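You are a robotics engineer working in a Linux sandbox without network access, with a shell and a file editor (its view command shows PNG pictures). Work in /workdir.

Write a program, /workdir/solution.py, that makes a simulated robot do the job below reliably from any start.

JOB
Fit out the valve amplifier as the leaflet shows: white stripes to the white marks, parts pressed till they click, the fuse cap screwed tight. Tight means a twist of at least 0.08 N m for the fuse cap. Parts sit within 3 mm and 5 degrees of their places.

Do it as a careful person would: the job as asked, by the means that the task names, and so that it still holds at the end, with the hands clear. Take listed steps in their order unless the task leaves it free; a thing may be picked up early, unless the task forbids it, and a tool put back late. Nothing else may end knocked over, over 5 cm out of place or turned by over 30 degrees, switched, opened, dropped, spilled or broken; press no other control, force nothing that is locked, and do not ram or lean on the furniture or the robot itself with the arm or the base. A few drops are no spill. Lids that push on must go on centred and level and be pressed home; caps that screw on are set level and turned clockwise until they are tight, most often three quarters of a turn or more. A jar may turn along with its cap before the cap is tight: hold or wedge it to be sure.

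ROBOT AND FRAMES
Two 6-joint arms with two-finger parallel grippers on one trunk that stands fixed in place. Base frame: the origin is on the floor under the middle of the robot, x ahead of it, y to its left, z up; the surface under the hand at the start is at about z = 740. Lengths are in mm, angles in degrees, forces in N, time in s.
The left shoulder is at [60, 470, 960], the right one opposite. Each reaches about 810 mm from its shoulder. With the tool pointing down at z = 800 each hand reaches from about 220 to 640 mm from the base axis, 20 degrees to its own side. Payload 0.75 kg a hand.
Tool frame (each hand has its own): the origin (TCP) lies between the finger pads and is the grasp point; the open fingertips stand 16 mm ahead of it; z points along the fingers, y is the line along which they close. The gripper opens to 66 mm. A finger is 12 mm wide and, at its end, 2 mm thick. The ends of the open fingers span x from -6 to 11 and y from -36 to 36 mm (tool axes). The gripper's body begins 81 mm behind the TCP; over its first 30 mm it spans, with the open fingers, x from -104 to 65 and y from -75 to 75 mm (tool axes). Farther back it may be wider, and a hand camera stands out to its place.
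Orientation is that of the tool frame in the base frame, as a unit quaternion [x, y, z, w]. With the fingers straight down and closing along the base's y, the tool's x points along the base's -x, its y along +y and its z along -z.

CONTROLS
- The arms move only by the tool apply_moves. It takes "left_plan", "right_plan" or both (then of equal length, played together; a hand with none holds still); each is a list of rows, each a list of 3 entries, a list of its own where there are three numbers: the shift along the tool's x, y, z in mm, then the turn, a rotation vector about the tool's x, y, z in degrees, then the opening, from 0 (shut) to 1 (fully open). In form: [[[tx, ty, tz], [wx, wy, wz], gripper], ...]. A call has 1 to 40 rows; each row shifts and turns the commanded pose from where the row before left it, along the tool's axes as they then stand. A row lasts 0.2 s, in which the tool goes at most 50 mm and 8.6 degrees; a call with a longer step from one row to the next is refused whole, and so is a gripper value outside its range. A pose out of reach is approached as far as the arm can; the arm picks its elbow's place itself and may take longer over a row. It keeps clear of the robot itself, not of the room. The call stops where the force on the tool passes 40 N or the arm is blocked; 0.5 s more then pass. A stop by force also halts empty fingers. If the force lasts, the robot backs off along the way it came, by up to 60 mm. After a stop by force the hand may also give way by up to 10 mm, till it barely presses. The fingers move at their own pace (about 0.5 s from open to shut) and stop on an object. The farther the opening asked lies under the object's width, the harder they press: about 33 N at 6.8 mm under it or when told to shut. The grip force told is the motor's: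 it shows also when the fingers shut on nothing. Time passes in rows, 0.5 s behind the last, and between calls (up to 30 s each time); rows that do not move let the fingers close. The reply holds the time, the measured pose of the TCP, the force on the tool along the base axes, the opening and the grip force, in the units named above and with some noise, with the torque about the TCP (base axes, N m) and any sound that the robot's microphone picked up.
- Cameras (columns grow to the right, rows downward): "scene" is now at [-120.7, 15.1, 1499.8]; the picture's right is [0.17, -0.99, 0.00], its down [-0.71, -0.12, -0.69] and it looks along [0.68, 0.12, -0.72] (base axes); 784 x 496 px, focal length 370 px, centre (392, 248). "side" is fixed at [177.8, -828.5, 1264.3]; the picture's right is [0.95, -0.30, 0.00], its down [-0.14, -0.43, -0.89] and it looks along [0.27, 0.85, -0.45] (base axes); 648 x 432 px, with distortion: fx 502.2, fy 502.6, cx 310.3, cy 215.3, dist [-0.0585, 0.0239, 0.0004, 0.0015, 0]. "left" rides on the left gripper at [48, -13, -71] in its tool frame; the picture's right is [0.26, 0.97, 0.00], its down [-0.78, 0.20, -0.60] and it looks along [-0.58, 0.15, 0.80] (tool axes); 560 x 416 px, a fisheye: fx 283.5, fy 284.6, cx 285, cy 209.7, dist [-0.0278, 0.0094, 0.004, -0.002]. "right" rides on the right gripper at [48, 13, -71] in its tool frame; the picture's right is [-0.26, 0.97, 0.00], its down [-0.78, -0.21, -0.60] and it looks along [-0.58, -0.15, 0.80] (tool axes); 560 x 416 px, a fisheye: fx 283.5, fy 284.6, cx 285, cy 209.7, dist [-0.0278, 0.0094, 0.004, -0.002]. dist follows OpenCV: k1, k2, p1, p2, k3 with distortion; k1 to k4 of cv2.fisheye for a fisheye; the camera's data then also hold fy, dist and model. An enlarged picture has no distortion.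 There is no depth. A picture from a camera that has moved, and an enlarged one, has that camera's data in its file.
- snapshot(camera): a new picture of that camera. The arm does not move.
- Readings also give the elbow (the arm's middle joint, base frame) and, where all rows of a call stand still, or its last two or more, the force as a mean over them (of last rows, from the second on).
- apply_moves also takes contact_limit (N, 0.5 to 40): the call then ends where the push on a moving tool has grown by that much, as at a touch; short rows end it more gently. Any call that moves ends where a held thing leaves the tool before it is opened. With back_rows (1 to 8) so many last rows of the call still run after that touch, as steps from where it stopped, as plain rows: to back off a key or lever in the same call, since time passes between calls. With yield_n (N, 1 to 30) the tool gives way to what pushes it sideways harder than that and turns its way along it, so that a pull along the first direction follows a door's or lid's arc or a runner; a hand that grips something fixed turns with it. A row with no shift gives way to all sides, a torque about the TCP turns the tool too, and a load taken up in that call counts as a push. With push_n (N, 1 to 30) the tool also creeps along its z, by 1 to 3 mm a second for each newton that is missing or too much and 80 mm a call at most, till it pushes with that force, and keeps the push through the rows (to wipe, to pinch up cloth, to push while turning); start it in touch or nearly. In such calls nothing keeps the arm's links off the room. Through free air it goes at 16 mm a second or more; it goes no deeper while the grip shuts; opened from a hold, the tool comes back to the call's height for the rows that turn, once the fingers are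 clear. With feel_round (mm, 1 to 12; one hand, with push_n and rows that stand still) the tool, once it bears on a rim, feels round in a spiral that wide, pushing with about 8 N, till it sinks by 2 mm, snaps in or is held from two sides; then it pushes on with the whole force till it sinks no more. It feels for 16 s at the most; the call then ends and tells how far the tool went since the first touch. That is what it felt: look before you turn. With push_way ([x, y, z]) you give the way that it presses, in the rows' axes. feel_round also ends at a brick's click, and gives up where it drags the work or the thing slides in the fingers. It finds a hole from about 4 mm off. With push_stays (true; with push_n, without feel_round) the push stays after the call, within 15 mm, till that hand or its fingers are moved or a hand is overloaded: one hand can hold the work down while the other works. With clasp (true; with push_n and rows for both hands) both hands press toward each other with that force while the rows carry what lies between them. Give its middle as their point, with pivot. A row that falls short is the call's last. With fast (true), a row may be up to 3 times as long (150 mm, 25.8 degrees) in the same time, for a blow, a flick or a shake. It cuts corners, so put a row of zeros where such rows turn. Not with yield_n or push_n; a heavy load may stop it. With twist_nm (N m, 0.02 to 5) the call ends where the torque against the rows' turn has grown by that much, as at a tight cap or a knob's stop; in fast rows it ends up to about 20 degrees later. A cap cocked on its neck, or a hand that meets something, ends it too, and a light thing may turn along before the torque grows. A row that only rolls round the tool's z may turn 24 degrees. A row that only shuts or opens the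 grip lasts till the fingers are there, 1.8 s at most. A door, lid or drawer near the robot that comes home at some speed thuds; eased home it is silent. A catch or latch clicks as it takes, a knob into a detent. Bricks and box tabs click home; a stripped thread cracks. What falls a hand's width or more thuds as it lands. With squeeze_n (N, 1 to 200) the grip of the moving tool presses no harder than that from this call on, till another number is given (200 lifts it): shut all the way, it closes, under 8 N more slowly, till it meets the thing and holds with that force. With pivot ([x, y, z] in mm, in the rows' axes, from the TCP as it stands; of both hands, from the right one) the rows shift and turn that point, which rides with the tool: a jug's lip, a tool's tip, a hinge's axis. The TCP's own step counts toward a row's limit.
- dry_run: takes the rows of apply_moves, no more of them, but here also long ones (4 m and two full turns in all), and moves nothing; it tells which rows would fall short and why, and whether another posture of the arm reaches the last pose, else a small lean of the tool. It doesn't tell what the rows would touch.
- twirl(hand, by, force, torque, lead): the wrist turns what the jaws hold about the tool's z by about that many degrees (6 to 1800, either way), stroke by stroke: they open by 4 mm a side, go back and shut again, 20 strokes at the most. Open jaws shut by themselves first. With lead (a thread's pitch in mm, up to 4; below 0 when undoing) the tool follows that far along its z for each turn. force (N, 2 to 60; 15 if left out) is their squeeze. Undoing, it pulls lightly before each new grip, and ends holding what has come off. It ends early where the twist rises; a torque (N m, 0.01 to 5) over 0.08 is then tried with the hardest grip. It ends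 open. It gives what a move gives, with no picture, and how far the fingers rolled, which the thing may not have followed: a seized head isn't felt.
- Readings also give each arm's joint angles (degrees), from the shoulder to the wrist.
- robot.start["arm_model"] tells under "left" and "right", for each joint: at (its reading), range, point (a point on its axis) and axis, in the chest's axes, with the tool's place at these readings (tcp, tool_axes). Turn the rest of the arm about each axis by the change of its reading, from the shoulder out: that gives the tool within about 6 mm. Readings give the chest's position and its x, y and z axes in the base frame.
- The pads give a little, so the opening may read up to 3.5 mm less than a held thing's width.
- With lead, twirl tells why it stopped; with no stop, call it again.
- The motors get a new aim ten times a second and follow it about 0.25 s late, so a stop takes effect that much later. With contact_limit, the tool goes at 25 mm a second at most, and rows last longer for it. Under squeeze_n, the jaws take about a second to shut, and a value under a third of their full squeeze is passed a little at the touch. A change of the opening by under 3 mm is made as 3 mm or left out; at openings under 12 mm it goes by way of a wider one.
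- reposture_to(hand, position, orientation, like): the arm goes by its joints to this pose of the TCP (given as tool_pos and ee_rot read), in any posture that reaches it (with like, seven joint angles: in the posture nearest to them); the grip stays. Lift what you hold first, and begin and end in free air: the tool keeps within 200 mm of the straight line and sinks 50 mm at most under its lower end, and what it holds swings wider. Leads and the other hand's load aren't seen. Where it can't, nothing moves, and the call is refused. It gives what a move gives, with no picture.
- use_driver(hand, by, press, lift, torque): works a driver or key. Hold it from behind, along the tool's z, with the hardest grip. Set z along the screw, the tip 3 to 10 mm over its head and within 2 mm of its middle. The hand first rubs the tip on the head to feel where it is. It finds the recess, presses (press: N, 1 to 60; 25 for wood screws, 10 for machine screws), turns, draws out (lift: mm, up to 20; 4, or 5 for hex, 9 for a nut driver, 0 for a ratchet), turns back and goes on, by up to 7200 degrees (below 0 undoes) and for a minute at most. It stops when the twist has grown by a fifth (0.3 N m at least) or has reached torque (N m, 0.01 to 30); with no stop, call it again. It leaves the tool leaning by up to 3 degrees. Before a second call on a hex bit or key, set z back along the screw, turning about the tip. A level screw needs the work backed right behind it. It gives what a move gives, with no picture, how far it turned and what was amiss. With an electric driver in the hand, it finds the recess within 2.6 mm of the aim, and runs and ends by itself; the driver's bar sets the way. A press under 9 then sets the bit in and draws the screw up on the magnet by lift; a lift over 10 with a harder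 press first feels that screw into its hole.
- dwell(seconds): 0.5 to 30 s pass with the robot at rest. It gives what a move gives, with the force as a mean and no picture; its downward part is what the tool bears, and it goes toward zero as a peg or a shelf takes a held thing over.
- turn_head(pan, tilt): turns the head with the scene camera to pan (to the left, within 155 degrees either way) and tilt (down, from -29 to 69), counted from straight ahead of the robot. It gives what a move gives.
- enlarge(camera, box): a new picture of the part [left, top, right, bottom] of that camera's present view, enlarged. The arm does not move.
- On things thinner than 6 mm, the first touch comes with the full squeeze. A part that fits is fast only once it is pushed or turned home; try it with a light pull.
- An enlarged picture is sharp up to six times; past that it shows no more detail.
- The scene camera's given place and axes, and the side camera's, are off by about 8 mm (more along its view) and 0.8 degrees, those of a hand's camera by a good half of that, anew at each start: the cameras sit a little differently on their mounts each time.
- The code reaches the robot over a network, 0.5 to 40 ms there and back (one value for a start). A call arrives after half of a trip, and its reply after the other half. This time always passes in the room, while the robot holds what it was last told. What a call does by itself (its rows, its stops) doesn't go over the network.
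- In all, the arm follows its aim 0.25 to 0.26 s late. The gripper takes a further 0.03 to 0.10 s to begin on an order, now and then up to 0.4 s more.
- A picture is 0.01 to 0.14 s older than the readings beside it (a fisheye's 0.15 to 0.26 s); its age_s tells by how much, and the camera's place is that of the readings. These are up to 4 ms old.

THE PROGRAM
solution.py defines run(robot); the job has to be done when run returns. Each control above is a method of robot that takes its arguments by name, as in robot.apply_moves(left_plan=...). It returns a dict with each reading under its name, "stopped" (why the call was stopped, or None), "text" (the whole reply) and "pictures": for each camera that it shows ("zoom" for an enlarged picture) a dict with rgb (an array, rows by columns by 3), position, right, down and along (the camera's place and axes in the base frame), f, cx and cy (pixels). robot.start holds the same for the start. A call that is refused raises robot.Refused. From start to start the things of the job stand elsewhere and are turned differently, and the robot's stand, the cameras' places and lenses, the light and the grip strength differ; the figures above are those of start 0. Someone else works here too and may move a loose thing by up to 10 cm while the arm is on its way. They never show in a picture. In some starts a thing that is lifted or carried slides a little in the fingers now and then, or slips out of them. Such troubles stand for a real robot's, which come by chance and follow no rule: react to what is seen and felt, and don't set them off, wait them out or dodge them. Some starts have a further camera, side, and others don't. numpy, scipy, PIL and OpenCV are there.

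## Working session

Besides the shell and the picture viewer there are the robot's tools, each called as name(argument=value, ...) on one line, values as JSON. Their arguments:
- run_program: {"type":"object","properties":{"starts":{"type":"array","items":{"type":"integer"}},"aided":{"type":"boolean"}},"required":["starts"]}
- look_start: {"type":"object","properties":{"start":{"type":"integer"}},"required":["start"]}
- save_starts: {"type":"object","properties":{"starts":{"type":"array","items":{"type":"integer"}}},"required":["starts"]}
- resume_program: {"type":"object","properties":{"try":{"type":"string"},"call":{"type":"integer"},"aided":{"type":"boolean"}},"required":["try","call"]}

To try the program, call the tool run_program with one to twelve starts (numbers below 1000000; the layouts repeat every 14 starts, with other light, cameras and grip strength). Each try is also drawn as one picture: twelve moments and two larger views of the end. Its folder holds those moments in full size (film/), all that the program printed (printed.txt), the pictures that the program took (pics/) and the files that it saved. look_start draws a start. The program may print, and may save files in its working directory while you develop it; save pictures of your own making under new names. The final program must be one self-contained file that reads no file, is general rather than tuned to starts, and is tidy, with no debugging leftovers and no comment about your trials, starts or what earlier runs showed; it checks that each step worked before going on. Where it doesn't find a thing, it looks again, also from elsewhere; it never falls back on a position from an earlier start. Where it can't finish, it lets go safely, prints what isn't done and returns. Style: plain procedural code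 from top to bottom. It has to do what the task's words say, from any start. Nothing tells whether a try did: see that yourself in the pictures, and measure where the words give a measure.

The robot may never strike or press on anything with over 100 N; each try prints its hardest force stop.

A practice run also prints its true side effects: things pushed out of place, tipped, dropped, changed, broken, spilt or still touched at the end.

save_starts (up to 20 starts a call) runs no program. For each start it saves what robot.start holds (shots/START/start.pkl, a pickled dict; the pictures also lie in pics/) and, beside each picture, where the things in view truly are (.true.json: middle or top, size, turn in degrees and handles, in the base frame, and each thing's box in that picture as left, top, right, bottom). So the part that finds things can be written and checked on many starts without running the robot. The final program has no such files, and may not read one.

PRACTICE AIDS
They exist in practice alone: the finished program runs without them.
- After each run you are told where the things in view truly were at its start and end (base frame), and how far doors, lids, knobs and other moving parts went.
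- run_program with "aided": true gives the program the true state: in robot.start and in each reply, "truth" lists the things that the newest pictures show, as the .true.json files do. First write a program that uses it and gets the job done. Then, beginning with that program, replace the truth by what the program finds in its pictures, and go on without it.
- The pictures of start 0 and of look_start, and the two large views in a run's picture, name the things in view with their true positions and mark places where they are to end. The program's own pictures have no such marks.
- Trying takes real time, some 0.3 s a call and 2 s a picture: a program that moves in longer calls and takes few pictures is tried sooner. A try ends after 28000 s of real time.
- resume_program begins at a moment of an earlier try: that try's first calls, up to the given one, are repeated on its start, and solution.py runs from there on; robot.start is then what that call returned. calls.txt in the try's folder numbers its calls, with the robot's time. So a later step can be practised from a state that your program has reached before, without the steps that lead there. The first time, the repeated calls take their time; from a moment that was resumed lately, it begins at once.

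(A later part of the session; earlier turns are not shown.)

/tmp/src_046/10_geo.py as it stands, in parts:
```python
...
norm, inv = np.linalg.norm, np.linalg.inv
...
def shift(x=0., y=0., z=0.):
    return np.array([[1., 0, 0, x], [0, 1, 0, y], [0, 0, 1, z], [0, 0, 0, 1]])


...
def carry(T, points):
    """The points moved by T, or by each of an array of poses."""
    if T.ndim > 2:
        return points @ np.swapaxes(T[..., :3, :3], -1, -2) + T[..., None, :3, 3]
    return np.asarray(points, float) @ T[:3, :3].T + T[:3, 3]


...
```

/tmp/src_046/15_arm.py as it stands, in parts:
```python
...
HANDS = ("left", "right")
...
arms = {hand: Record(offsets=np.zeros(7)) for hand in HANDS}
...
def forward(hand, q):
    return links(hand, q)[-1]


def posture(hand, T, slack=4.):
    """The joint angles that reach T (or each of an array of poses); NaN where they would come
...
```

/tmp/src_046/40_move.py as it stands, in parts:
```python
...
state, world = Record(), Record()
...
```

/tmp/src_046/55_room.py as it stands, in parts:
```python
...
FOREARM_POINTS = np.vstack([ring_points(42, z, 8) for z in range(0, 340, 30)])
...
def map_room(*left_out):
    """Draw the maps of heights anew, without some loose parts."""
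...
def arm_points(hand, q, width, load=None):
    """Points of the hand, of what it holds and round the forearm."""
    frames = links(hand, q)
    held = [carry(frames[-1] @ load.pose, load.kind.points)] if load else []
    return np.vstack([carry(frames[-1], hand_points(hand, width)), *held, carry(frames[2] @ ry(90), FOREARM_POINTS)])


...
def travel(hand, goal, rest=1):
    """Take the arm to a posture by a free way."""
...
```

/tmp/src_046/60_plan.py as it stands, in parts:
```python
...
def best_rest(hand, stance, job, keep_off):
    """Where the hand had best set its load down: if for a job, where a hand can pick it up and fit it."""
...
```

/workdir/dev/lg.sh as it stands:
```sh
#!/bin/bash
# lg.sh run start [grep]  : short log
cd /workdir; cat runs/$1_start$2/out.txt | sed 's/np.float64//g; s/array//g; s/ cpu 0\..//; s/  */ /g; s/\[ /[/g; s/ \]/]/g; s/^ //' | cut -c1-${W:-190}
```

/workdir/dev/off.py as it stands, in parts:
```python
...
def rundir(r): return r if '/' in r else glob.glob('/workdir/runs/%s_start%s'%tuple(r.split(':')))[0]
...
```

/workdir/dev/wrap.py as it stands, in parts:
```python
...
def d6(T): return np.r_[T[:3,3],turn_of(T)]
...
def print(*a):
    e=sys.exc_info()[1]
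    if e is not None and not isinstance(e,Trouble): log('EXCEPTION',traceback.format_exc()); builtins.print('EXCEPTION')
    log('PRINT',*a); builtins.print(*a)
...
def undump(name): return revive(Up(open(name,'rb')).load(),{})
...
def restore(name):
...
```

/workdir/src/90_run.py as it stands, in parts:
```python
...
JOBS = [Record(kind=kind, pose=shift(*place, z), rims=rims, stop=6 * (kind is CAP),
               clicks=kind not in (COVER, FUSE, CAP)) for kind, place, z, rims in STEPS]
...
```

```bash
cd /workdir; cat src/50_find.py
```

```text
# ---------------------------------------------------------------------------------------------
# Finding the parts
# ---------------------------------------------------------------------------------------------
def plan_view(views, low, high, parts=(), scale=4 / 3):
    """Pictures taken from one place, joined and redrawn as a camera there sees the table that looks straight down;
    low and high are the corners (x, y) and scale the pixels to a millimetre. Known things are covered up."""
    width, height = np.round((np.array(high) - low) * scale).astype(int)
    xs, ys = low[0] + (np.arange(width) + 0.5) / scale, high[1] - (np.arange(height) + 0.5) / scale
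    total, weights = np.zeros((height, width, 3), np.float32), np.zeros((height, width), np.float32)
    for view in views:
        for rows in np.array_split(np.arange(height), 12):
            pixels = project(view, np.stack(np.meshgrid(xs, ys[rows], [LYING]), -1)[:, :, 0])
            weight = np.clip(np.minimum(pixels, view.size - pixels).min(-1) / 20, 1e-4, 1)
            total[rows] += sample(view.raw, pixels) * weight[..., None]
            weights[rows] += weight
    total /= weights[..., None]
    eye = view.camera[:3, 3]
    plan = view_of({"rgb": total, "f": scale * (eye[2] - LYING), "cx": (eye[0] - low[0]) * scale,
                    "cy": (high[1] - eye[1]) * scale}, frame(eye) @ rx(180))
    body, *features = chassis_solids()
    plan.free, plan.covers = (weights > 0.05).astype(np.float32), [body]
    cover_up(plan, view.robot + features + bodies(parts))
    return plan


def cover_up(plan, solids, left=0):
    """Leave the solids' places in a plan view out of the search: wholly, or with some left, for edges only."""
    covered = np.zeros(plan.free.shape, np.uint8)
    for solid in solids:
        if (solid.points[:, 2] < plan.camera[2, 3] - 20).all():
            corners = cv2.convexHull(np.round(project(plan, solid.points)).astype(np.int32))
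            cv2.fillConvexPoly(covered, corners, 1)
            cv2.polylines(covered, [corners], True, 1, 4)
    plan.free[covered > 0] *= left


def soft(value, zero, one):
    return np.clip((value - zero) / (one - zero), 0, 1)


def disc(radius):
    return cv2.getStructuringElement(cv2.MORPH_ELLIPSE, (2 * radius + 1, 2 * radius + 1))


def colours(view):
    """For each colour that the parts have, how much (0 to 1) each pixel is of it."""
    if "colours" not in view.maps:
        r, g, b = np.log(view.rgb + 8).transpose(2, 0, 1)
        light = view.rgb.mean(2) / TABLE_GREY
        green, blue = soft(g - np.maximum(r, b), 0.06, 0.17), soft(b - np.maximum(r, g), 0.25, 0.5)
        plain = soft(np.maximum(np.maximum(r, g), b) - np.minimum(np.minimum(r, g), b), 0.45, 0.28)
        grey = plain * (1 - green)
        smooth = cv2.GaussianBlur(g, (0, 0), 2)
        shaded = soft(np.hypot(*np.gradient(smooth)), 0.002, 0.007)
        view.maps["colours"] = {
            "blue": blue, "yellow": soft(np.minimum(r, g) - b, 0.6, 0.9) * soft(r - g, 0.55, 0.4),
            "rust": soft(r - g, 0.35, 0.6) * soft(g - b, 0, 0.18), "dark": soft(light, 0.75, 0.5) * grey,
            "grey": grey * soft(light, 0.3, 0.5), "glass": plain * soft(light, 1.15, 0.85) * soft(light, 0.25, 0.4),
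            "shaded": cv2.blur(shaded, (5, 5)), "pale": grey * soft(light, 1.2, 1.45), "green": green}
    return view.maps["colours"]


def paint_points(kind, T, eye):
    """For each of the part's colours, points in its middle that should show it."""
    across = unit(np.cross(T[:3, 2], eye - T[:3, 3]))
    return [(colour, np.array([T[:3, 3] + z * T[:3, 2] + s * half * across
                               for z in np.linspace(z0, z1, 5) for s in (-1, 0, 1)]))
            for colour, z0, z1, half in kind.paint]


def paint_score(plan, kind, T):
    score = 1
    for colour, points in paint_points(kind, T, plan.camera[:3, 3]):
        pixels = project(plan, points)
        seen = inside(plan, pixels) & (sample(plan.free, pixels) > 0.1)
        score *= 0.1 + 0.9 * (sample(colours(plan)[colour], pixels) @ seen) / max(seen.sum(), 5)
    return score ** (1 / len(kind.paint))


def resting(kind, stance, x, y, yaw):
    """The pose of a part on a mat whose middle is over x, y."""
    if stance == "lying":
        return shift(x, y, MAT + 0.95 * kind.radius) @ rz(yaw) @ ry(90) @ shift(z=-kind.height / 2)
    T = shift(x, y, MAT + 1.15 * kind.pins) @ rz(yaw)
    return flipped(kind, T) if stance == "inverted" else T


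def flipped(kind, T):
    return T @ shift(z=kind.height) @ ry(180)


def yaws_of(kind, stance):
    """The turns about the vertical in which a part at rest looks different."""
    if stance == "lying" or kind is COVER:
        return range(0, 180 if kind in (COVER, SCREEN, FUSE) else 360, 10)
    return range(0, 360, 20) if kind in KNOBS and stance == "standing" else [0]


def slid_sum(layers, cells, weights, rows, columns, border):
    """The weighted sum of the layers' values at the cells, for every shift in rows and columns."""
    total = np.zeros((len(rows), len(columns)), np.float32)
    for layer, (i, j), weight in zip(layers, np.clip(cells, -border, border) + border, weights):
        total += weight * layer[rows[0] + j:rows[-1] + 1 + j, columns[0] + i:columns[-1] + 1 + i]
    return total


def rough_places(plan, kind, stance, count, cell=4, border=60):
    """The likeliest poses of a part in a plan view, by sliding its outline and colours over it."""
    eye = plan.camera[:3, 3]
    shrink = lambda image: np.pad(cv2.blur(image, (cell, cell))[cell // 2::cell, cell // 2::cell], border)
    free = shrink(np.floor(plan.free))
    edges = np.pad(edge_maps(plan, cell), [(0, 0)] + [(border - 1, border - 1)] * 2) * free + 0.1 * (1 - free)
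    paints = {colour: shrink(colours(plan)[colour] * np.ceil(plan.free)) for colour, *_ in kind.paint}
    height, width = np.array(edges.shape[1:]) - 2 * border
    blocks = lambda n: np.array_split(np.arange(n), int(n * cell / max(0.22 * plan.f, 55)) + 1)
    yaws = yaws_of(kind, stance)
    score = np.zeros((len(yaws), height, width), np.float32)
    whole = Record(**{**vars(plan), "free": None, "covers": [], "size": plan.size + 2000, "centre": plan.centre + 1000})
    level = carry(resting(kind, stance, 0, 0, 0), Z * kind.height / 2)[2]
    for rows, columns in itertools.product(blocks(height), blocks(width)):
        pixel = np.array([columns.mean(), rows.mean()]) * cell + cell // 2
        around = np.s_[rows[0] + border - 15:rows[-1] + border + 15, columns[0] + border - 15:columns[-1] + border + 15]
        if any((layer[around] > 0.4).sum() < 3 for layer in paints.values()):
            continue
        for k, yaw in enumerate(yaws):
            T = resting(kind, stance, *on_level(plan, pixel, level)[:2], yaw)
            to_cells = lambda pixels: np.round((pixels - pixel) / cell).astype(int)
            traced = trace(whole, kind.outline, T, np.zeros((1, 6)))
            edge = slid_sum([edges[i] for i in edge_layers(traced)], to_cells(traced.pixels - 1000),
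                            traced.weight / traced.weight.sum(), rows, columns, border)
            for colour, points in paint_points(kind, T, eye):
                edge = edge * (0.1 + slid_sum([paints[colour]] * 15, to_cells(project(plan, points)), [0.06] * 15,
                                              rows, columns, border)) ** (1 / len(kind.paint))
            score[k, rows[0]:rows[-1] + 1, columns[0]:columns[-1] + 1] = edge
    places = []
    for _ in range(count):
        k, j, i = np.unravel_index(score.argmax(), score.shape)
        if score[k, j, i] > 0.02:
            x, y, _ = on_level(plan, np.array([i, j]) * cell + cell // 2, level)
            places.append(resting(kind, stance, x, y, yaws[k]))
        alike = np.arange(k - 3, k + 4) % len(yaws) if kind in LONG + [COVER] else slice(None)
        score[alike, max(j - 4, 0):j + 5, max(i - 4, 0):i + 5] = -1
    return places


def middle_of(kind, T):
    return carry(T, Z * kind.height / 2)


def leeway(kind, stance, T, slide, rise, swing=7):
    """How a part at rest may differ from the pose T."""
    middle = middle_of(kind, T)
    if stance == "lying":
        return freedom(frame(middle) @ rz(heading(T[:3, 2])), (slide, slide, rise), (0, 6, swing))
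    lean = 5 if kind.pins else 2 if kind is COVER else 0.7
    return freedom(frame(middle), (slide, slide, rise), (lean, lean, swing * (len(yaws_of(kind, stance)) > 1)))


def floor_under(point):
    return MAT if any((np.abs(carry(inv(T), point)[:2]) < (160, 140)).all() for T in world.trays) else TABLE


def on_deck(kind, T):
    return (np.abs(carry(inv(world.chassis), middle_of(kind, T))[:2]) < (148, 98)).all()


def matched(view, kind, stance, T, tries=0, slide=4, rise=None):
    """The part as it fits a view near T, with scores of 0 to 1 for its edges alone and with its colours."""
    found = fit([view], kind.outline, T, leeway(kind, stance, T, slide, rise or 1.2 + 1.3 * (stance == "lying")), tries)
    whole = kind.outline(carry(inv(found.pose), view.camera[:3, 3]))[:, 9].sum()
    edges = min(found.score, found.support / (0.6 * whole))
    score = edges * paint_score(view, kind, found.pose)
    if kind is FUSE and stance == "lying":      # so small a thing is easily matched by chance
        score *= score
    return Record(kind=kind, stance=stance, pose=found.pose, edges=edges, score=score)


def on_its_floor(plan, kind, T):
    """The pose T, which is meant for a mat, moved along the line of sight to what the part rests on."""
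    ray = middle_of(kind, T) - plan.camera[:3, 3]
    high, low = (shift(*ray * (floor - MAT) / ray[2]) @ T for floor in (DECK, floor_under(middle_of(kind, T))))
    return high if on_deck(kind, high) else low


def solids_of(part):
    return placed(part.pose, part.kind.solids)


def bodies(parts):
    return [solids_of(part)[0] for part in parts]


def overlaps(part, solids):
    axis = carry(part.pose, np.outer(np.linspace(0.15, 0.85, 6) * part.kind.height, Z))
    return any(depth_outside(solid, axis).min() < 0.3 * part.kind.radius for solid in solids)


def near_stand(kind, T):
    return norm(world.stands[kind is FUSE][:, :2] - T[:2, 3], axis=1).min() < 4 + kind.radius


def candidates(plan, kind, stances, count):
    """Parts of a kind that the plan view may show."""
    found = []
    for stance in stances:
        places = [on_its_floor(plan, kind, T) for T in rough_places(plan, kind, stance, count)]
        if stance == "standing" and kind.pins:
            places = [T for T in places if near_stand(kind, T)]
        quick = sorted([(matched(plan, kind, stance, T), T) for T in places], key=lambda pair: -pair[0].score)
        found += [part for part, _ in quick]
        found += [matched(plan, kind, stance, T, 4) for part, T in quick[:count // 2] if part.score > 0.1]
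    return found


def likeliest(found, wanted, others):
    """The best candidates, so many of each kind, that overlap neither each other, nor some other parts, nor the
    chassis. One counts for less where a hand has failed to find its like."""
    taken, wanted, kept = chassis_solids() + bodies(others), list(wanted), []
    failures = lambda part: sum(other.kind is part.kind and overlaps(part, bodies([other])) for other in world.refuted)
    found = [Record(**{**vars(part), "score": part.score * 0.55 ** failures(part)}) for part in found]
    for part in sorted(found, key=lambda part: -part.score):
        if part.kind in wanted and part.score > 0.2 and not overlaps(part, taken + bodies(kept)):
            wanted.remove(part.kind)
            kept.append(part)
    return kept


def is_clear(part):
    """Whether a part's score is one that chance doesn't give."""
    return part.score > (0.38 if part.kind in LONG else 0.55) or part.edges > 0.7 and part.score > 0.35


def patches(mask):
    """The pixels of a mask's largest patches, the largest first."""
    _, labels, sizes, _ = cv2.connectedComponentsWithStats(mask.astype(np.uint8))
    return [np.argwhere(labels == 1 + i)[:, ::-1] for i in np.argsort(-sizes[1:, 4])[:6]]


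def squared(points):
    """The four poses of the level rectangle round some points."""
    (x, y), _, turn = cv2.minAreaRect(points[:, :2].astype(np.float32))
    return [shift(x, y, points[0, 2]) @ rz(turn + quarter) for quarter in (0, 90, 180, 270)]


def find_trays(plan):
    """The two trays and their ring stands."""
    mat = cv2.morphologyEx((colours(plan)["green"] > 0.5).astype(np.uint8), cv2.MORPH_OPEN, disc(9))
    mat = cv2.morphologyEx(mat, cv2.MORPH_CLOSE, disc(16))
    left = np.arange(len(mat))[:, None] < project(plan, world.chassis[:3, 3])[1]
    trays = []
    for half, stands, guesses in ((left, STANDS, world.trays[:1]), (~left, FUSE_STAND, world.trays[1:])):
        guesses += [T for patch in patches(mat * half)[:1] for T in squared(on_level(plan, patch[::7], MAT))]
        if not guesses:
            raise Trouble("a tray is not in view")
        edges = tray_edges(stands)
        found = [fit([plan], lambda eye: edges, T, freedom(T, (6, 6, 0), (0, 0, 2))) for T in guesses]
        trays.append(max(found, key=lambda f: f.support).pose)
    world.trays, world.stands, world.tray_solids = trays, [], []
    for T, stands in zip(trays, (STANDS, FUSE_STAND)):
        world.stands.append(carry(T, [(x, y, 0) for x, y, *_ in stands]))
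        solids = placed(T, TRAY_SOLIDS + [drum(r, 0, h, (x, y)) for x, y, r, _, h in stands])
        world.tray_solids += solids
        cover_up(plan, solids[1:5] + solids[5:] * (stands is STANDS), 0.4)


def bench():
    """The span (in y) of the table that the trays and what lies between them take up."""
    edges = np.vstack([carry(T, TRAY_SOLIDS[0].points) for T in world.trays])[:, 1]
    return edges.min(), edges.max()


def on_bench(part, margin):
    low, high = bench()
    return low - margin < middle_of(part.kind, part.pose)[1] < high + margin


def find_leaflet(plan):
    """The leaflet, which stands at the back of the table."""
    pale = cv2.erode(cv2.morphologyEx(colours(plan)["pale"], cv2.MORPH_CLOSE, disc(2)), disc(4))
    pages = [on_level(plan, patch[::5], TABLE) for patch in patches(pale > 0.5) if len(patch) > 900]
    pages, world.backdrop = [page for page in pages if page[:, 0].min() > 680], []
    if pages:
        paper = np.vstack(pages)
        world.backdrop = [hull(np.vstack([paper + [x, 0, z] for x, z in ((-6, 0), (150, 0), (150, 300), (54, 300))]))]
        cover_up(plan, [hull(np.vstack([paper + 15 * X, paper + [150, 0, 1]]))])


def find_parts(plan, wanted, former=()):
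    """The loose parts (so many of each kind) in a plan view: first those that show clearly in their usual stances,
    then the best of the rest, in any stance or as they were seen before."""
    parts, wanted, doubtful = [], list(wanted), []
    for kind in [kind for kind in SEARCH_ORDER if kind in wanted]:
        found = candidates(plan, kind, STANCES[kind][0], 6 + 3 * wanted.count(kind))
        if kind is FUSE:        # it hardly shows, but its stand does
            found = [matched(plan, FUSE, "standing", resting(FUSE, "standing", *world.stands[1][0, :2], 0), 0, 1)]
            found[0].score += 0.45 * inside(plan, project(plan, found[0].pose[:3, 3]))
        doubtful += found
        for part in filter(is_clear, likeliest([part for part in found if on_bench(part, 70)], wanted, parts)):
            cover_up(plan, bodies([part]))
            wanted.remove(kind)
            parts.append(part)
    for kind in set(wanted):
        doubtful += candidates(plan, kind, sum(STANCES[kind], []), 9)
    doubtful = [part for part in doubtful if on_bench(part, 20)]
    doubtful += [Record(**{**vars(part), "score": 0.33}) for part in former]
    return parts + likeliest(doubtful, wanted, parts)
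```

```bash
cd /workdir; W=230 sh dev/lg.sh 047 325 | grep -n -E "#4[0-4][0-9]|Trouble|set_down|rest" | head -80; ls runs/047_start325 | head -30
```

```text
61:194.6 #95 set_down ['right'] [290. -169.7 740.]
291:760.2 #402 bear_down ['right', 6.5, 0] (([-1.1, 0.2, 9.8, 0.2, 0.4, 0.]), 'F', ([0.5, 0.4, 5.7]), 'w', 18.9)
292:761.3 #403 bear_down ['right', 6.5, 2] (([0.2, -0.8, 4.4, 0.2, -0.2, -0.3]), 'F', ([-0.8, 0.5, 2.6]), 'w', 18.9)
293:762.3 #404 bear_down ['right', 5.0, 0] (([0. , -0.8, 4.2, 0.1, -0.1, 0.2]), 'F', ([-1.8, -1.4, 0.4]), 'w', 18.9)
294:762.3 #404 sinks_past ['right', 10] True
295:762.3 #405 fit v111 right chassis_fit score 0.87 sup 223 moved [0.2 0.5 -0.8 0.3 0. -0.1]
296:762.3 #407 fit v113 scene chassis_fit score 0.92 sup 348 moved [0.1 -0.1 0.1 0. 0.1 0.]
297:762.3 #407 fit v112 right load_seen score 0.61 sup 68 moved [-0. 0. 0.2 0.2 0.1 0.]
298:762.3 #407 LOAD views 2 foot [0.3 -0.4 4.6] lean [0. -0.3] change [-0. 0. 0.2 0.2 0.1 0.]
299:765.0 #408 bear_down ['right', -2] (([-0.1, -0.3, 1.7, 0.2, 0.2, 0.2]), 'F', ([-5.8, -7.4, 8.3]), 'w', 18.9)
300:766.5 #409 bear_down ['right', (-3.3), 5] (([-1.5, 1.1, 1.4, 0.3, 0.4, -0.4]), 'F', ([-1.6, -3.5, 16.3]), 'w', 18.9)
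301:766.5 #410 TEXT apply_moves None heard: snap
302:767.9 #410 bear_down ['right', (-3.6), 10] (([-1.2, 1. , 0.4, 0.2, 0.4, 0.2]), 'F', ([0.1, 1.8, 22.5]), 'w', 18.9)
303:768.9 #411 bear_down ['right', (-0.1), 5] (([-0.7, 0.4, 0.4, 0.1, 0.1, 0.]), 'F', ([-3.7, -6.6, 5.]), 'w', 18.9)
304:768.9 #411 press_home ['right'] heard: snap
305:771.4 #413 ======== JOB 7 brown-based valve
306:771.4 #413 CHECKPOINT job 7
307:771.4 #413 make_room [] 
308:779.7 #416 look_closely v114 brown-based valve standing 68/47s moved [3. -3. -2.] 2
309:786.6 #420 close_on ['left', (28.8), 0] (True, 24.6)
310:788.5 #421 pick_up [] ('brown-based valve', 'left', 'z31 t-70 turn50', 'cost 7.6', False, ([650.8, 452.1, 762.4]), 'q', ([-13.6, 47.1, 92.9, 105.8, 52.2, -138.7]))
311:788.5 #422 fit v115 left load_seen score 0.75 sup 67 moved [-2.6 1.6 1. -0.3 1.2 -0.]
312:788.5 #422 lies_as_it_did ['left'] (True, (0.75), 'z29 t-71 turn50')
313:793.2 #424 fit v116 scene show score 0.70 sup 63 moved [-2. 4.3 0.7 0.1 -0. -0.]
314:793.2 #424 stripe_turn [] (104.5, 0, [(0.0, 0), (0.0, 0), (0.0, 0)])
315:799.3 #426 fit v117 scene show score 0.61 sup 57 moved [-5. 1.1 1.1 -0.4 0.1 0.]
316:799.3 #426 stripe_turn [] (148.1, 1, [(0.0, 0), (0.0, 0), (0.0, 0), (0.26, 148)])
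317:799.3 #426 find_stripe ['left', 1] None
318:799.3 #426 plan_handover ['left'] None
319:799.3 #427 TEXT apply_moves None left hand out of reach, approached as far as the arm can: row 14 (row 14: the arm would meet the robot's body; short by 4.0 mm and 2.0 degrees)
320:804.2 #429 TEXT apply_moves None left hand out of reach, approached as far as the arm can: row 2 (row 2: the arm would meet the robot's body; short by 5.0 mm and 2.0 degrees)
321:814.5 #432 TEXT apply_moves None left hand out of reach, approached as far as the arm can: row 20 (row 20: the arm would meet the robot's body; short by 5.0 mm and 1.0 degrees)
322:825.4 #442 survey 12s 8 of 8 black k/s81(306,-300) large v/l64(598,394) large v/l59(642,251) screen/l86(456,355) screen/l68(474,422) grey kn/s82(494,-161) grey kn/s81(468,-385) brown-b/l33(244,230)
323:825.4 #442 set_down ['left'] [244.7 230.3 755.7] cpu 14.7
324:825.4 #442 make_room [] 
325:853.7 #447 look_down ['left', 160, 240] True
326:853.7 #447 TROUBLE the brown-based valve is not where it was in ['fit_part', 'take', 'pick_up', 'look_closely', 'look_closely']
327:853.7 #447 look_closely v126 brown-based valve lying 22/6l 22/6l moved [0. 0. 0.] 0
328:853.7 #447 PRINT Trouble: the brown-based valve is not where it was.
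361:937.8 #485 PRINT Trouble: the brown-based valve is not where it was.
394:1020.3 #523 PRINT Trouble: the brown-based valve is not where it was.
423:1085.3 #556 PRINT Trouble: the brown-based valve is not to be seen.
456:1167.5 #594 PRINT Trouble: the brown-based valve is not where it was.
485:1235.8 #627 PRINT Trouble: the brown-based valve is not to be seen.
514:1303.9 #660 PRINT Trouble: the brown-based valve is not to be seen.
547:1381.7 #698 PRINT Trouble: the brown-based valve is not where it was.
576:1451.5 #731 PRINT Trouble: the brown-based valve is not to be seen.
609:1531.2 #769 PRINT Trouble: the brown-based valve is not where it was.
calls.txt
ck0081.pkl
ck0106.pkl
ck0133.pkl
ck0144.pkl
ck0162.pkl
ck0170.pkl
ck0188.pkl
ck0220.pkl
ck0244.pkl
ck0264.pkl
ck0288.pkl
ck0307.pkl
ck0331.pkl
ck0356.pkl
ck0388.pkl
ck0413.pkl
ck0457.pkl
ck0495.pkl
ck0533.pkl
ck0566.pkl
ck0604.pkl
ck0637.pkl
ck0670.pkl
ck0708.pkl
ck0741.pkl
film
film.png
out.txt
pics
```

View /workdir/start0/pics/000_side.png

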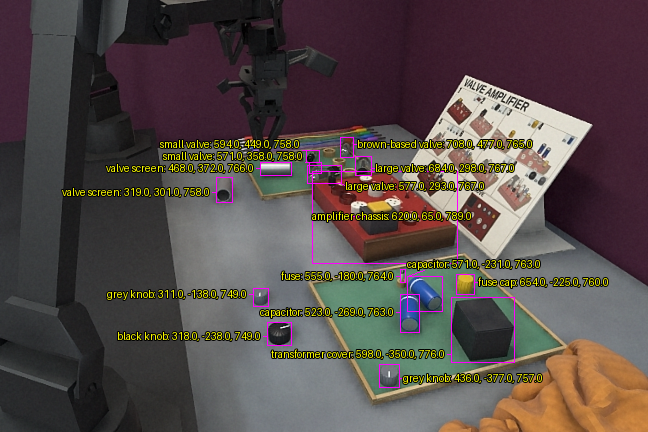

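View /workdir/start0/pics/000_scene.png

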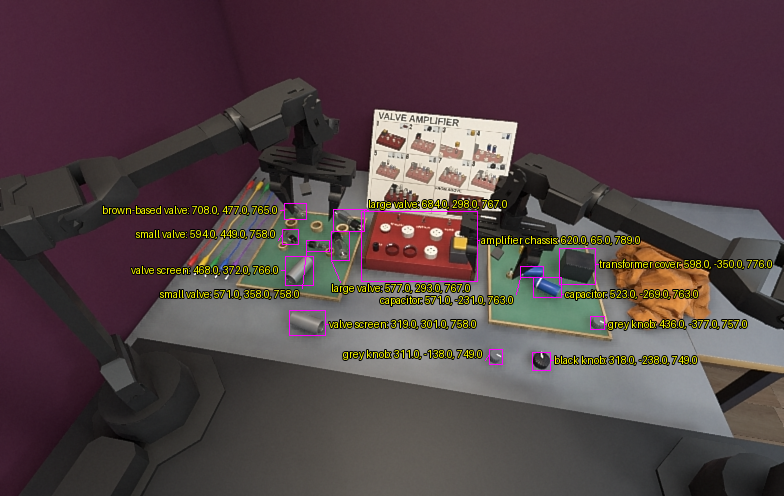

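```bash
cd /workdir; awk 'NR>=424 && NR<=436' runs/047_start325/calls.txt | cut -c1-260; ls runs/047_start325/film; grep -n "#4[23][0-9]" runs/047_start325/out.txt | cut -c1-420 | head -40
```

```text
424 793.2 s enlarge
425 799.3 s apply_moves
426 799.3 s enlarge
427 803.4 s apply_moves
428 804.2 s reposture_to
429 805.1 s apply_moves
430 805.9 s reposture_to
431 814.5 s apply_moves
432 819.1 s apply_moves
433 819.9 s reposture_to
434 820.8 s apply_moves
435 822.4 s apply_moves
436 825.4 s apply_moves
00_0s.png
01_33s.png
02_79s.png
03_140s.png
04_241s.png
05_340s.png
06_534s.png
07_760s.png
08_940s.png
09_1111s.png
10_1375s.png
11_1537s.png
309: 786.6 #420 close_on ['left', np.float64(28.8), 0] (True, 24.6) cpu 0.0
310: 788.5 #421 pick_up [] ('brown-based valve', 'left', 'z31 t-70 turn50', 'cost 7.6', False, array([650.8, 452.1, 762.4]), 'q', array([ -13.6,   47.1,   92.9,  105.8,   52.2, -138.7])) cpu 0.9
311: 788.5 #422   fit v115 left load_seen score 0.75 sup 67 moved [-2.6  1.6  1.  -0.3  1.2 -0. ]
312: 788.5 #422 lies_as_it_did ['left'] (True, np.float64(0.75), 'z29 t-71 turn50') cpu 0.2
313: 793.2 #424   fit v116 scene show score 0.70 sup 63 moved [-2.   4.3  0.7  0.1 -0.  -0. ]
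314: 793.2 #424 stripe_turn [] (104.5, 0, [(0.0, 0), (0.0, 0), (0.0, 0)]) cpu 0.0
315: 799.3 #426   fit v117 scene show score 0.61 sup 57 moved [-5.   1.1  1.1 -0.4  0.1  0. ]
316: 799.3 #426 stripe_turn [] (148.1, 1, [(0.0, 0), (0.0, 0), (0.0, 0), (0.26, 148)]) cpu 0.0
317: 799.3 #426 find_stripe ['left', 1] None cpu 0.4
318: 799.3 #426 plan_handover ['left'] None cpu 0.3
319: 799.3 #427   TEXT apply_moves None left hand out of reach, approached as far as the arm can: row 14 (row 14: the arm would meet the robot's body; short by 4.0 mm and 2.0 degrees)
320: 804.2 #429   TEXT apply_moves None left hand out of reach, approached as far as the arm can: row 2 (row 2: the arm would meet the robot's body; short by 5.0 mm and 2.0 degrees)
321: 814.5 #432   TEXT apply_moves None left hand out of reach, approached as far as the arm can: row 20 (row 20: the arm would meet the robot's body; short by 5.0 mm and 1.0 degrees)
```

```bash
cd /workdir; cat dev/wrap.py dev/tr.py dev/go.sh; cat src/35_hand.py
```

```text
# ======================= development wrappers =======================
import pickle, time, os, sys, io, contextlib, traceback, builtins
np.set_printoptions(precision=1, suppress=True, linewidth=220)
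cv2.setNumThreads(1)
KINDS={k.name:k for k in SEARCH_ORDER}
def d6(T): return np.r_[T[:3,3],turn_of(T)]
DEV=Record(calls=0,views=0,out=None,ims=[],truth=None)
def log(*a):
    DEV.out.write('%6.1f #%d '%(state.reading['time'] if hasattr(state,'reading') else 0,DEV.calls)+' '.join(('%.2f'%x if isinstance(x,float) else str(x)) for x in a)+'\n'); DEV.out.flush()
def print(*a):
    e=sys.exc_info()[1]
    if e is not None and not isinstance(e,Trouble): log('EXCEPTION',traceback.format_exc()); builtins.print('EXCEPTION')
    log('PRINT',*a); builtins.print(*a)
_note=note
def note(reply):
    state.reading=reply; return _note(reply)
class Proxy:
    def __init__(s,r): s.r=r; s.start=r.start; s.Refused=r.Refused
    def __getattr__(s,n):
        f=getattr(s.r,n)
        def g(**k):
            DEV.calls+=1
            r=f(**k)
            odd=[l for l in r['text'].splitlines() if not any(l.startswith(p) for p in ('stops so far','time','left joints','right joints','left_','right_','chest','head pan','truth'))] if n not in('enlarge','snapshot') else []
            if odd or r.get('stopped'): log('  TEXT',n,r.get('stopped'),' | '.join(odd)[:400])
            if 'truth' in r: DEV.truth=r['truth']
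            return r
        return g
class Pk(pickle.Pickler):
    def persistent_id(s,o):
        if isinstance(o,Record) and hasattr(o,'profile'): return o.name
    def reducer_override(s,o):
        if isinstance(o,Record): return (dict,(),None,None,iter([kv for kv in vars(o).items() if kv[0]!='view']+[('__rec__',1)]))
        return NotImplemented
class Up(pickle.Unpickler):
    def persistent_load(s,n): return KINDS[n]
def revive(o,memo):
    if id(o) in memo: return memo[id(o)]
    if isinstance(o,dict):
        if '__rec__' in o:
            r=memo[id(o)]=Record(); vars(r).update({k:revive(v,memo) for k,v in o.items() if k!='__rec__'}); return r
        return {k:revive(v,memo) for k,v in o.items()}
    if isinstance(o,(list,tuple)): return type(o)(revive(v,memo) for v in o)
    return o
def dump(o,name):
    with open(name,'wb') as f: Pk(f).dump(o)
def undump(name): return revive(Up(open(name,'rb')).load(),{})
def snapshot_state():
    return dict(state={k:v for k,v in vars(state).items() if k not in('robot','reading','lenses')},lenses={c:{k:(v if k!='rgb' else v.shape) for k,v in l.items()} for c,l in state.lenses.items()},
                world={k:v for k,v in vars(world).items() if k!='heights'},arms=arms,calls=DEV.calls,views=DEV.views)
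def checkpoint(tag):
    dump(snapshot_state(),'ck%04d.pkl'%DEV.calls); log('CHECKPOINT',tag)
def restore(name):
    D=undump(name); vars(state).update(D['state']); vars(world).update(D['world']); arms.update(D['arms'])
    state.lenses={c:{**l,'rgb':np.zeros(l['rgb'],np.uint8)} for c,l in D['lenses'].items()}
    DEV.calls,DEV.views=D['calls'],D['views']
    world.fitted=[next(j for j in JOBS if j.kind is f.kind and np.allclose(j.pose,f.pose)) for f in world.fitted]
    if not hasattr(state,'gains'): state.gains=pickle.load(open(os.path.dirname(name)+'/gains.pkl','rb'))
    for p in world.loose: p.edges=0
    world.measured=getattr(world,'measured',[])
    if hasattr(world,'backdrop'): map_room()
def overlay(view,items):
    im=np.ascontiguousarray(np.clip(view.raw,0,255).astype(np.uint8)).copy()
    for outline,T,col in items:
        for p in trace(view,outline,T,np.zeros((1,6))).pixels: cv2.circle(im,(int(p[0]*16),int(p[1]*16)),13,col,-1,cv2.LINE_AA,4)
    return im
def keep_image(name,im): cv2.imwrite(name,im[...,::-1],[cv2.IMWRITE_JPEG_QUALITY,92])
_look,_fit=look,fit
def look(camera,points):
    v=_look(camera,points); DEV.views+=1; v.id=DEV.views; v.items=[]; v.cam=camera
    os.makedirs('v',exist_ok=True)
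    dump(dict(png=cv2.imencode('.png',np.clip(np.asarray(v.raw)+.5,0,255).astype(np.uint8))[1],camera=v.camera,f=v.f,centre=v.centre,covers=v.covers,cam=camera,tools={h:tool(h) for h in HANDS},loads={h:arms[h].load for h in HANDS},
              chassis=getattr(world,'chassis',None),fitted=world.fitted,loose=world.loose,by=sys._getframe(1).f_code.co_name,call=DEV.calls),'v/%03d.pkl'%v.id)
    return v
def fit(views,outline,T,twists,*a,**k):
    r=_fit(views,outline,T,twists,*a,**k); v=views[0]
    if hasattr(v,'id'):
        who=sys._getframe(1).f_code.co_name
        if who!='matched': log('  fit v%d %s %s score %.2f sup %d'%(v.id,v.cam,who,r.score,r.support),'moved',d6(inv(T)@r.pose))
        for v in views:
            im=overlay(v,[(outline,r.pose,(255,255,0))]); cv2.putText(im,'%d %s %.2f'%(v.id,who,r.score),(4,16),0,.55,(255,255,0),1,cv2.LINE_AA); keep_image('v/%03d.jpg'%v.id,im)
            dump(dict(T=T,pose=r.pose,covers=v.covers,camera=v.camera),'v/%03d_%s.pkl'%(v.id,who))
    return r
_find_parts=find_parts
def find_parts(plan,wanted,*a):
    t=time.process_time(); parts=_find_parts(plan,wanted,*a); plan.free=None
    keep_image('survey%04d.jpg'%DEV.calls,np.rot90(overlay(plan,[(p.kind.outline,p.pose,(255,255,0)) for p in parts]+[(lambda e,st=st:tray_edges(st),T,(255,0,0)) for T,st in zip(world.trays,(STANDS,FUSE_STAND))])))
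    log('survey %.0fs'%(time.process_time()-t),len(parts),'of',len(wanted),' '.join('%s/%s%d(%d,%d)'%(p.kind.name[:7],p.stance[0],p.score*100,*p.pose[:2,3]) for p in parts)); return parts
def traced(name,show=lambda r,*a,**k:''):
    f=globals()[name]
    def g(*a,**k):
        t=time.process_time(); r=f(*a,**k); log(name,[x if isinstance(x,(str,int)) else round(x,1) for x in a if isinstance(x,(str,int,float))],show(r,*a,**k),'cpu %.1f'%(time.process_time()-t)); return r
    globals()[name]=g
def force(h): return np.array(state.reading[h+'_wrist_force'])
def _init(s,*a): Exception.__init__(s,*a); log('TROUBLE',*a,'in',[f.name for f in traceback.extract_stack()[-7:-1] if f.name!='g'])
Trouble.__init__=_init
def session(body):
    def run(robot):
        DEV.out=open('out.txt','w')
        try: body(Proxy(robot))
        except Exception: log('CRASH',traceback.format_exc()); builtins.print('CRASH',traceback.format_exc()[-300:])
        log('END cpu',time.process_time())
    return run
def resume(robot,name):
    state.robot=robot; restore(name); note(robot.start)
def true_offset(kind,seat_local,tag=''):
    if 'truth' not in state.robot.start: return
    tr=state.robot.snapshot(camera='scene').get('truth')
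    if not tr: return
    tr=tr if isinstance(tr,list) else tr['things']
    ch=[t for t in tr if 'chassis' in t['name']][0]; C=shift(*ch['centre'][:2],DECK)@rz(ch['yaw'])
    own=[t for t in tr if t['name'].endswith(kind.name)]
    if not own: return log('TRUE none')
    t=min(own,key=lambda t:norm((carry(inv(C@seat_local),t['centre']))[:2]))
    log('TRUE',tag,kind.name,'foot',carry(inv(C@seat_local),t['centre'])-Z*(kind.height-kind.pins)/2,'yaw',wrap(t['yaw']-ch['yaw']),'tilt',t['tilt'])
traced('check_chassis',lambda r:(round(r,1),d6(world.chassis)))
traced('choose_handles',lambda r,g:r and [(h,carry(o.hold,PAD).round(),int(acos(-o.hold[2,2])),round(float(o.cost),1)) for h,o in r.items()])
def hs(H): return 'z%.0f t%.0f turn%.0f'%(carry(H,PAD)[2],atan2(H[2,0],-H[2,2]),heading(H[:3,1]))
traced('pick_up',lambda o,*a:(o.part.kind.name,o.hand,hs(o.hold),'cost %.1f'%o.cost,o.fits,o.part.pose[:3,3],'q',joints(o.hand)))
traced('close_on',lambda r,h,k,T,w,*a:(r,arms[h].width))
traced('plan_handover',lambda o,*a:o and (hs(o.hold),'cost %.1f'%o.cost,o.pose[:3,3]))
traced('stripe_turn',lambda r,s,*a:(round(float(wrap(r[0])),1),int(r[1]),[(round(float(np.nanmax(np.r_[x,0])),2),int(wrap(TURNS[np.nan_to_num(x).argmax()]))) for x in s]))
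traced('end_is_closed',lambda r,view,T:(r,np.ptp(np.percentile(np.log(sample(view.rgb,project(view,carry(T,np.vstack([ring_points(r,76,24) for r in (3,6,9,12,14)])))).mean(-1)+10),(5,95)))))
traced('bear_down',lambda r,h,seat,*a:(d6(inv(seat)@tool(h)@arms[h].load.pose),'F',force(h),'w',arms[h].width))
traced('line_up',lambda r,h,job:(hs(inv(arms[h].load.pose)),'q',joints(h)))
traced('set_down',lambda r,*a,**k:world.loose[-1].pose[:3,3]); traced('drag',lambda r,g:(d6(world.chassis),[arms[h].width for h in HANDS]))
traced('press_home',lambda r,*a:state.heard); traced('press_on_top'); traced('find_stripe',lambda r,*a:r); traced('seat_error',lambda r,*a:r); traced('search'); traced('make_room'); traced('roll_aside',lambda r,p,w:w)
traced('tighten',lambda r,j:state.reading['right_wrist_torque']+state.reading['left_wrist_torque'])
_fit_part,_seat_part,_tighten,_play=fit_part,seat_part,tighten,play
def fit_part(job):
    log('======== JOB',JOBS.index(job),job.kind.name); checkpoint('job %d'%JOBS.index(job)); DEV.job=job
    return _fit_part(job)
def seat_part(hand,job):
    checkpoint('taken'); r=_seat_part(hand,job); true_offset(job.kind,job.pose,'END'); return r
def tighten(job):
    checkpoint('tighten'); r=_tighten(job); true_offset(job.kind,job.pose,'TIGHT'); return r
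def play(plans,*a,**k):
    r=_play(plans,*a,**k)
    if 'twist_nm' in k: log('  stroke',r,[(arms[h].width,joints(h)[5].round(),state.reading[h+'_wrist_torque']) for h in plans])
    return r
_load_seen,_views_of_load,_sinks_past=load_seen,views_of_load,sinks_past
def views_of_load(hand,job):
    c,v=_views_of_load(hand,job); DEV.seat=c@job.pose; return c,v
def load_seen(hand,views):
    p=_load_seen(hand,views)
    r=p; p=r[0]
    if sys._getframe(1).f_code.co_name=='pass_rim':
        m=inv(DEV.seat)@tool(hand)@p; log('  twist %.1f'%heading(m[:3,0])) if arms[hand].load.kind in KNOBS else 0; log('  LOAD views',len(views),'foot',m[:3,3],'lean',np.degrees(m[:2,2]),'change',d6(inv(arms[hand].load.pose)@p))
    return r
traced('sinks_past',lambda r,*a:r); traced('lies_as_it_did',lambda r,h:(r,round(arms[h].load.score,2),hs(inv(arms[h].load.pose)))); traced('find_load',lambda r,h:hs(inv(arms[h].load.pose))); traced('look_down',lambda r,*a:bool(r))
_look_closely,_matched=look_closely,matched
def matched(view,*a):
    r=_matched(view,*a)
    if hasattr(view,'id'): DEV.found.append(r)
    return r
def look_closely(hand,part):
    DEV.found=[]; T0=part.pose
    try: return _look_closely(hand,part)
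    finally: log('look_closely v%d'%DEV.views,part.kind.name,part.stance,' '.join('%d/%d%s'%(100*b.edges,100*b.score,b.stance[0]) for b in sorted(DEV.found,key=lambda b:-b.score)[:3]),'moved',(middle_of(part.kind,part.pose)-middle_of(part.kind,T0)).round(),int(angle(T0[:3,2],part.pose[:3,2])))
_stripe_signs=stripe_signs
def stripe_signs(view,kind,T):
    dump(dict(T=T,kind=kind,covers=view.covers),'v/%03d_stripe.pkl'%view.id); return _stripe_signs(view,kind,T)
_run=run
@session
def run(robot): _run(robot)
def go_on(ck,last=99,tight=False):
    @session
    def run(robot):
        resume(robot,'/workdir/runs/'+ck)
        if tight: persist(tighten,JOBS[2])
        for job in JOBS[:last+1]:
            if job in world.fitted: continue
            persist(fit_part,job)
            if job.kind is CAP: persist(tighten,job)
        clear_hands()
    return run
_drag_play=play
def play(plans,*a,**k):
    f=sys._getframe(1)
    if f.f_code.co_name=='drag': log('  drag pulls',f.f_locals['pull'][:2],f.f_locals['couple'][:2],'F',force('left'),force('right'),[arms[h].width for h in HANDS],d6(world.chassis)[[0,1,5]])
    return _drag_play(plans,*a,**k)
#!/bin/bash
# go.sh RUNDIR CALL [extra args]
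cd /workdir; printf "run=go_on('%s/ck%04d.pkl'%s)\n" $1 $2 "${3:+,$3}" > /tmp/go.py; sh dev/build.sh dev/tr.py /tmp/go.py


# ---------------------------------------------------------------------------------------------
# The hand, in the tool frame
# ---------------------------------------------------------------------------------------------
MOUNT = {"left": turned([-31.14, -23.95, 72.41], [48, -12.7, -71]),
         "right": turned([-25.69, -33.34, 100.74], [48, 12.7, -71])}
FINGER = np.array([(16.5, -1, 9, 0, 1.5), (0, -6.8, 12.5, 1.5, 7), (-26, -16, 18, 4, 17.5),
                   (-42, -22, 25, 4, 26), (-72, -26, 26, 3, 26)])           # z, x from, x to, y from, y to
PAD, TIP = np.array([3.5, 0, 8]), np.array([4, 0, 16.5])
PALM = {hand: [block((-24, 24), (-75, 75), (-96, -72)), block((-28, 25), (-21, 21), (-135, -96)),
               block((-108, -28), (-23, 23), (-138, -96)), drum(35, -200, -135),
               block((40, 66), (SIDE[hand] * 13 - 13, SIDE[hand] * 13 + 13), (-90, -64))] for hand in HANDS}
FINGER_SOLIDS = {s: [hull([(x, s * y, row[0]) for row in rows for x in row[1:3] for y in row[3:]])
                     for rows in (FINGER[:3], FINGER[2:])] for s in (-1, 1)}


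def finger_solids(width):
    return [solid for s, solids in FINGER_SOLIDS.items() for solid in placed(shift(y=s * width / 2), solids)]


def finger_edges(width):
    """The fingers' outlines as the hand's own camera sees them."""
    rows = []
    for s in (-1, 1):
        edges = [((9.45, 1.5, 14), (14.6, 11, -10), (0, 1, 1), 1)]
        if width > 18:
            edges += [((-1.9, 0.16, 14), (-15.85, 3.9, -26), (-1, -0.3, 0), 1),
                      ((-1, 0.25, 16.1), (7, -0.45, 17.2), (0, -1, 1), 2)]
        for a, b, bright, weight in edges:
            a, b = (np.array([a, b]) + [0, width / 2, 0]) * [1, s, 1]
            rows.append(line_edge(a, b, np.multiply(bright, [1, s, 1]), weight, 1.5))
    return np.vstack(rows)
```

```bash
cd /workdir; export OMP_NUM_THREADS=1 OPENBLAS_NUM_THREADS=1; cat > /tmp/t1.py <<'E'
exec(open('/workdir/dev/off.py').read())
R=rundir('047:325'); restore(R+'/ck0413.pkl')
D=undump(R+'/v/117.pkl')
world.loose=D['loose']; map_room()
load=D['loads']['left']; arms['left'].load=load; arms['left'].width=24.6
for h in HANDS:
    q=posture(h,D['tools'][h],0); print(h,q); arms[h].motors=q-arms[h].offsets[:6]
print(d6(load.pose))
rest=best_rest('left','lying',JOBS[7],())
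goal=rest@inv(load.pose); print('rest',rest,'goal',goal, posture('left',goal))
def follow(paths,rest=1):
    for h,p in paths.items():
        for i,q in enumerate(p):
            P=arm_points(h,q,24.6,load); L=carry(forward(h,q)@load.pose,load.kind.points); 
            hp=P[:-len(FOREARM_POINTS)]
            k=hp[hp[:,0]<200]
            print(i,q,forward(h,q)[:3,3],'minx',hp[:,0].min().round(),'lowest z with x<200',k[:,2].min().round() if len(k) else None)
travel('left',posture('left',shift(z=25)@goal,0))
D=undump(R+'/v/118.pkl'); print(D['call'])
E
python /tmp/t1.py
```

```text
left [ 21.5   7.8 148.4 116.7 112.7  59.6]
right [ -8.2 -28.  122.7   0.1  85.7 -18.3]
[  32.7   -0.4   13.4  -38.4 -104.1   25.7]
rest [[  0.3  -0.2   0.9 244.7]
 [  0.6   0.8   0.  230.3]
 [ -0.7   0.6   0.3 755.7]
 [  0.    0.    0.    1. ]] goal [[ -1.    0.    0.  277.3]
 [  0.    1.    0.  230. ]
 [ -0.    0.   -1.  769.5]
 [  0.   -0.    0.    1. ]] [ 48.1  20.2 126.9  -0.8  32.5  47.7]
0 [ 22.    8.1 148.  114.4 111.2  59.4] [ 240.9  213.9 1071.8] minx 161.0 lowest z with x<200 916.0
1 [ 23.3   8.5 146.9 108.5 107.5  58.8] [ 225.6  201.9 1055.1] minx 155.0 lowest z with x<200 907.0
2 [ 24.6   8.8 145.8 102.8 103.8  58.2] [ 210.1  193.  1037.4] minx 151.0 lowest z with x<200 898.0
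3 [ 25.9   9.2 144.7  97.  100.1  57.6] [ 194.9  187.4 1018.9] minx 147.0 lowest z with x<200 887.0
4 [ 27.2   9.6 143.7  91.4  96.4  57. ] [180.7 184.8 999.8] minx 140.0 lowest z with x<200 877.0
5 [ 28.5  10.  142.6  85.7  92.8  56.4] [168.1 184.9 980.3] minx 135.0 lowest z with x<200 867.0
6 [ 29.8  10.4 141.6  80.1  89.2  55.9] [157.4 187.6 960.8] minx 132.0 lowest z with x<200 857.0
7 [ 31.   10.8 140.5  74.6  85.6  55.3] [149.  192.4 941.4] minx 128.0 lowest z with x<200 856.0
8 [ 32.3  11.2 139.5  69.   82.   54.7] [143.3 198.9 922.5] minx 122.0 lowest z with x<200 856.0
9 [ 33.5  11.5 138.5  63.6  78.5  54.2] [140.4 206.5 904.2] minx 116.0 lowest z with x<200 856.0
10 [ 34.8  11.9 137.5  58.1  75.   53.6] [140.4 214.8 886.8] minx 112.0 lowest z with x<200 852.0
11 [ 36.   12.3 136.5  52.8  71.6  53.1] [143.2 223.2 870.5] minx 110.0 lowest z with x<200 838.0
12 [ 37.2  12.6 135.5  47.4  68.1  52.5] [148.7 231.4 855.5] minx 111.0 lowest z with x<200 826.0
13 [ 38.4  13.  134.5  42.1  64.7  52. ] [156.9 238.8 841.9] minx 115.0 lowest z with x<200 815.0
14 [ 39.6  13.4 133.5  36.8  61.3  51.4] [167.3 245.  829.9] minx 123.0 lowest z with x<200 805.0
15 [ 40.8  13.7 132.5  31.6  57.9  50.9] [179.7 249.6 819.6] minx 133.0 lowest z with x<200 802.0
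16 [ 42.   14.1 131.6  26.4  54.6  50.3] [193.7 252.5 811. ] minx 145.0 lowest z with x<200 794.0
17 [ 43.1  14.4 130.6  21.2  51.3  49.8] [208.9 253.2 804.1] minx 159.0 lowest z with x<200 788.0
18 [ 44.3  14.8 129.7  16.1  47.9  49.3] [224.9 251.7 799.1] minx 175.0 lowest z with x<200 781.0
19 [ 45.5  15.1 128.7  11.   44.7  48.8] [241.1 247.9 795.8] minx 183.0 lowest z with x<200 776.0
20 [ 46.6  15.5 127.8   5.9  41.4  48.2] [257.3 241.7 794.2] minx 193.0 lowest z with x<200 859.0
21 [ 47.8  15.8 126.8   0.8  38.1  47.7] [272.8 233.1 794.2] minx 203.0 lowest z with x<200 None
22 [ 48.1  15.9 126.5  -0.7  37.1  47.6] [277.3 230.  794.5] minx 205.0 lowest z with x<200 None
437
```

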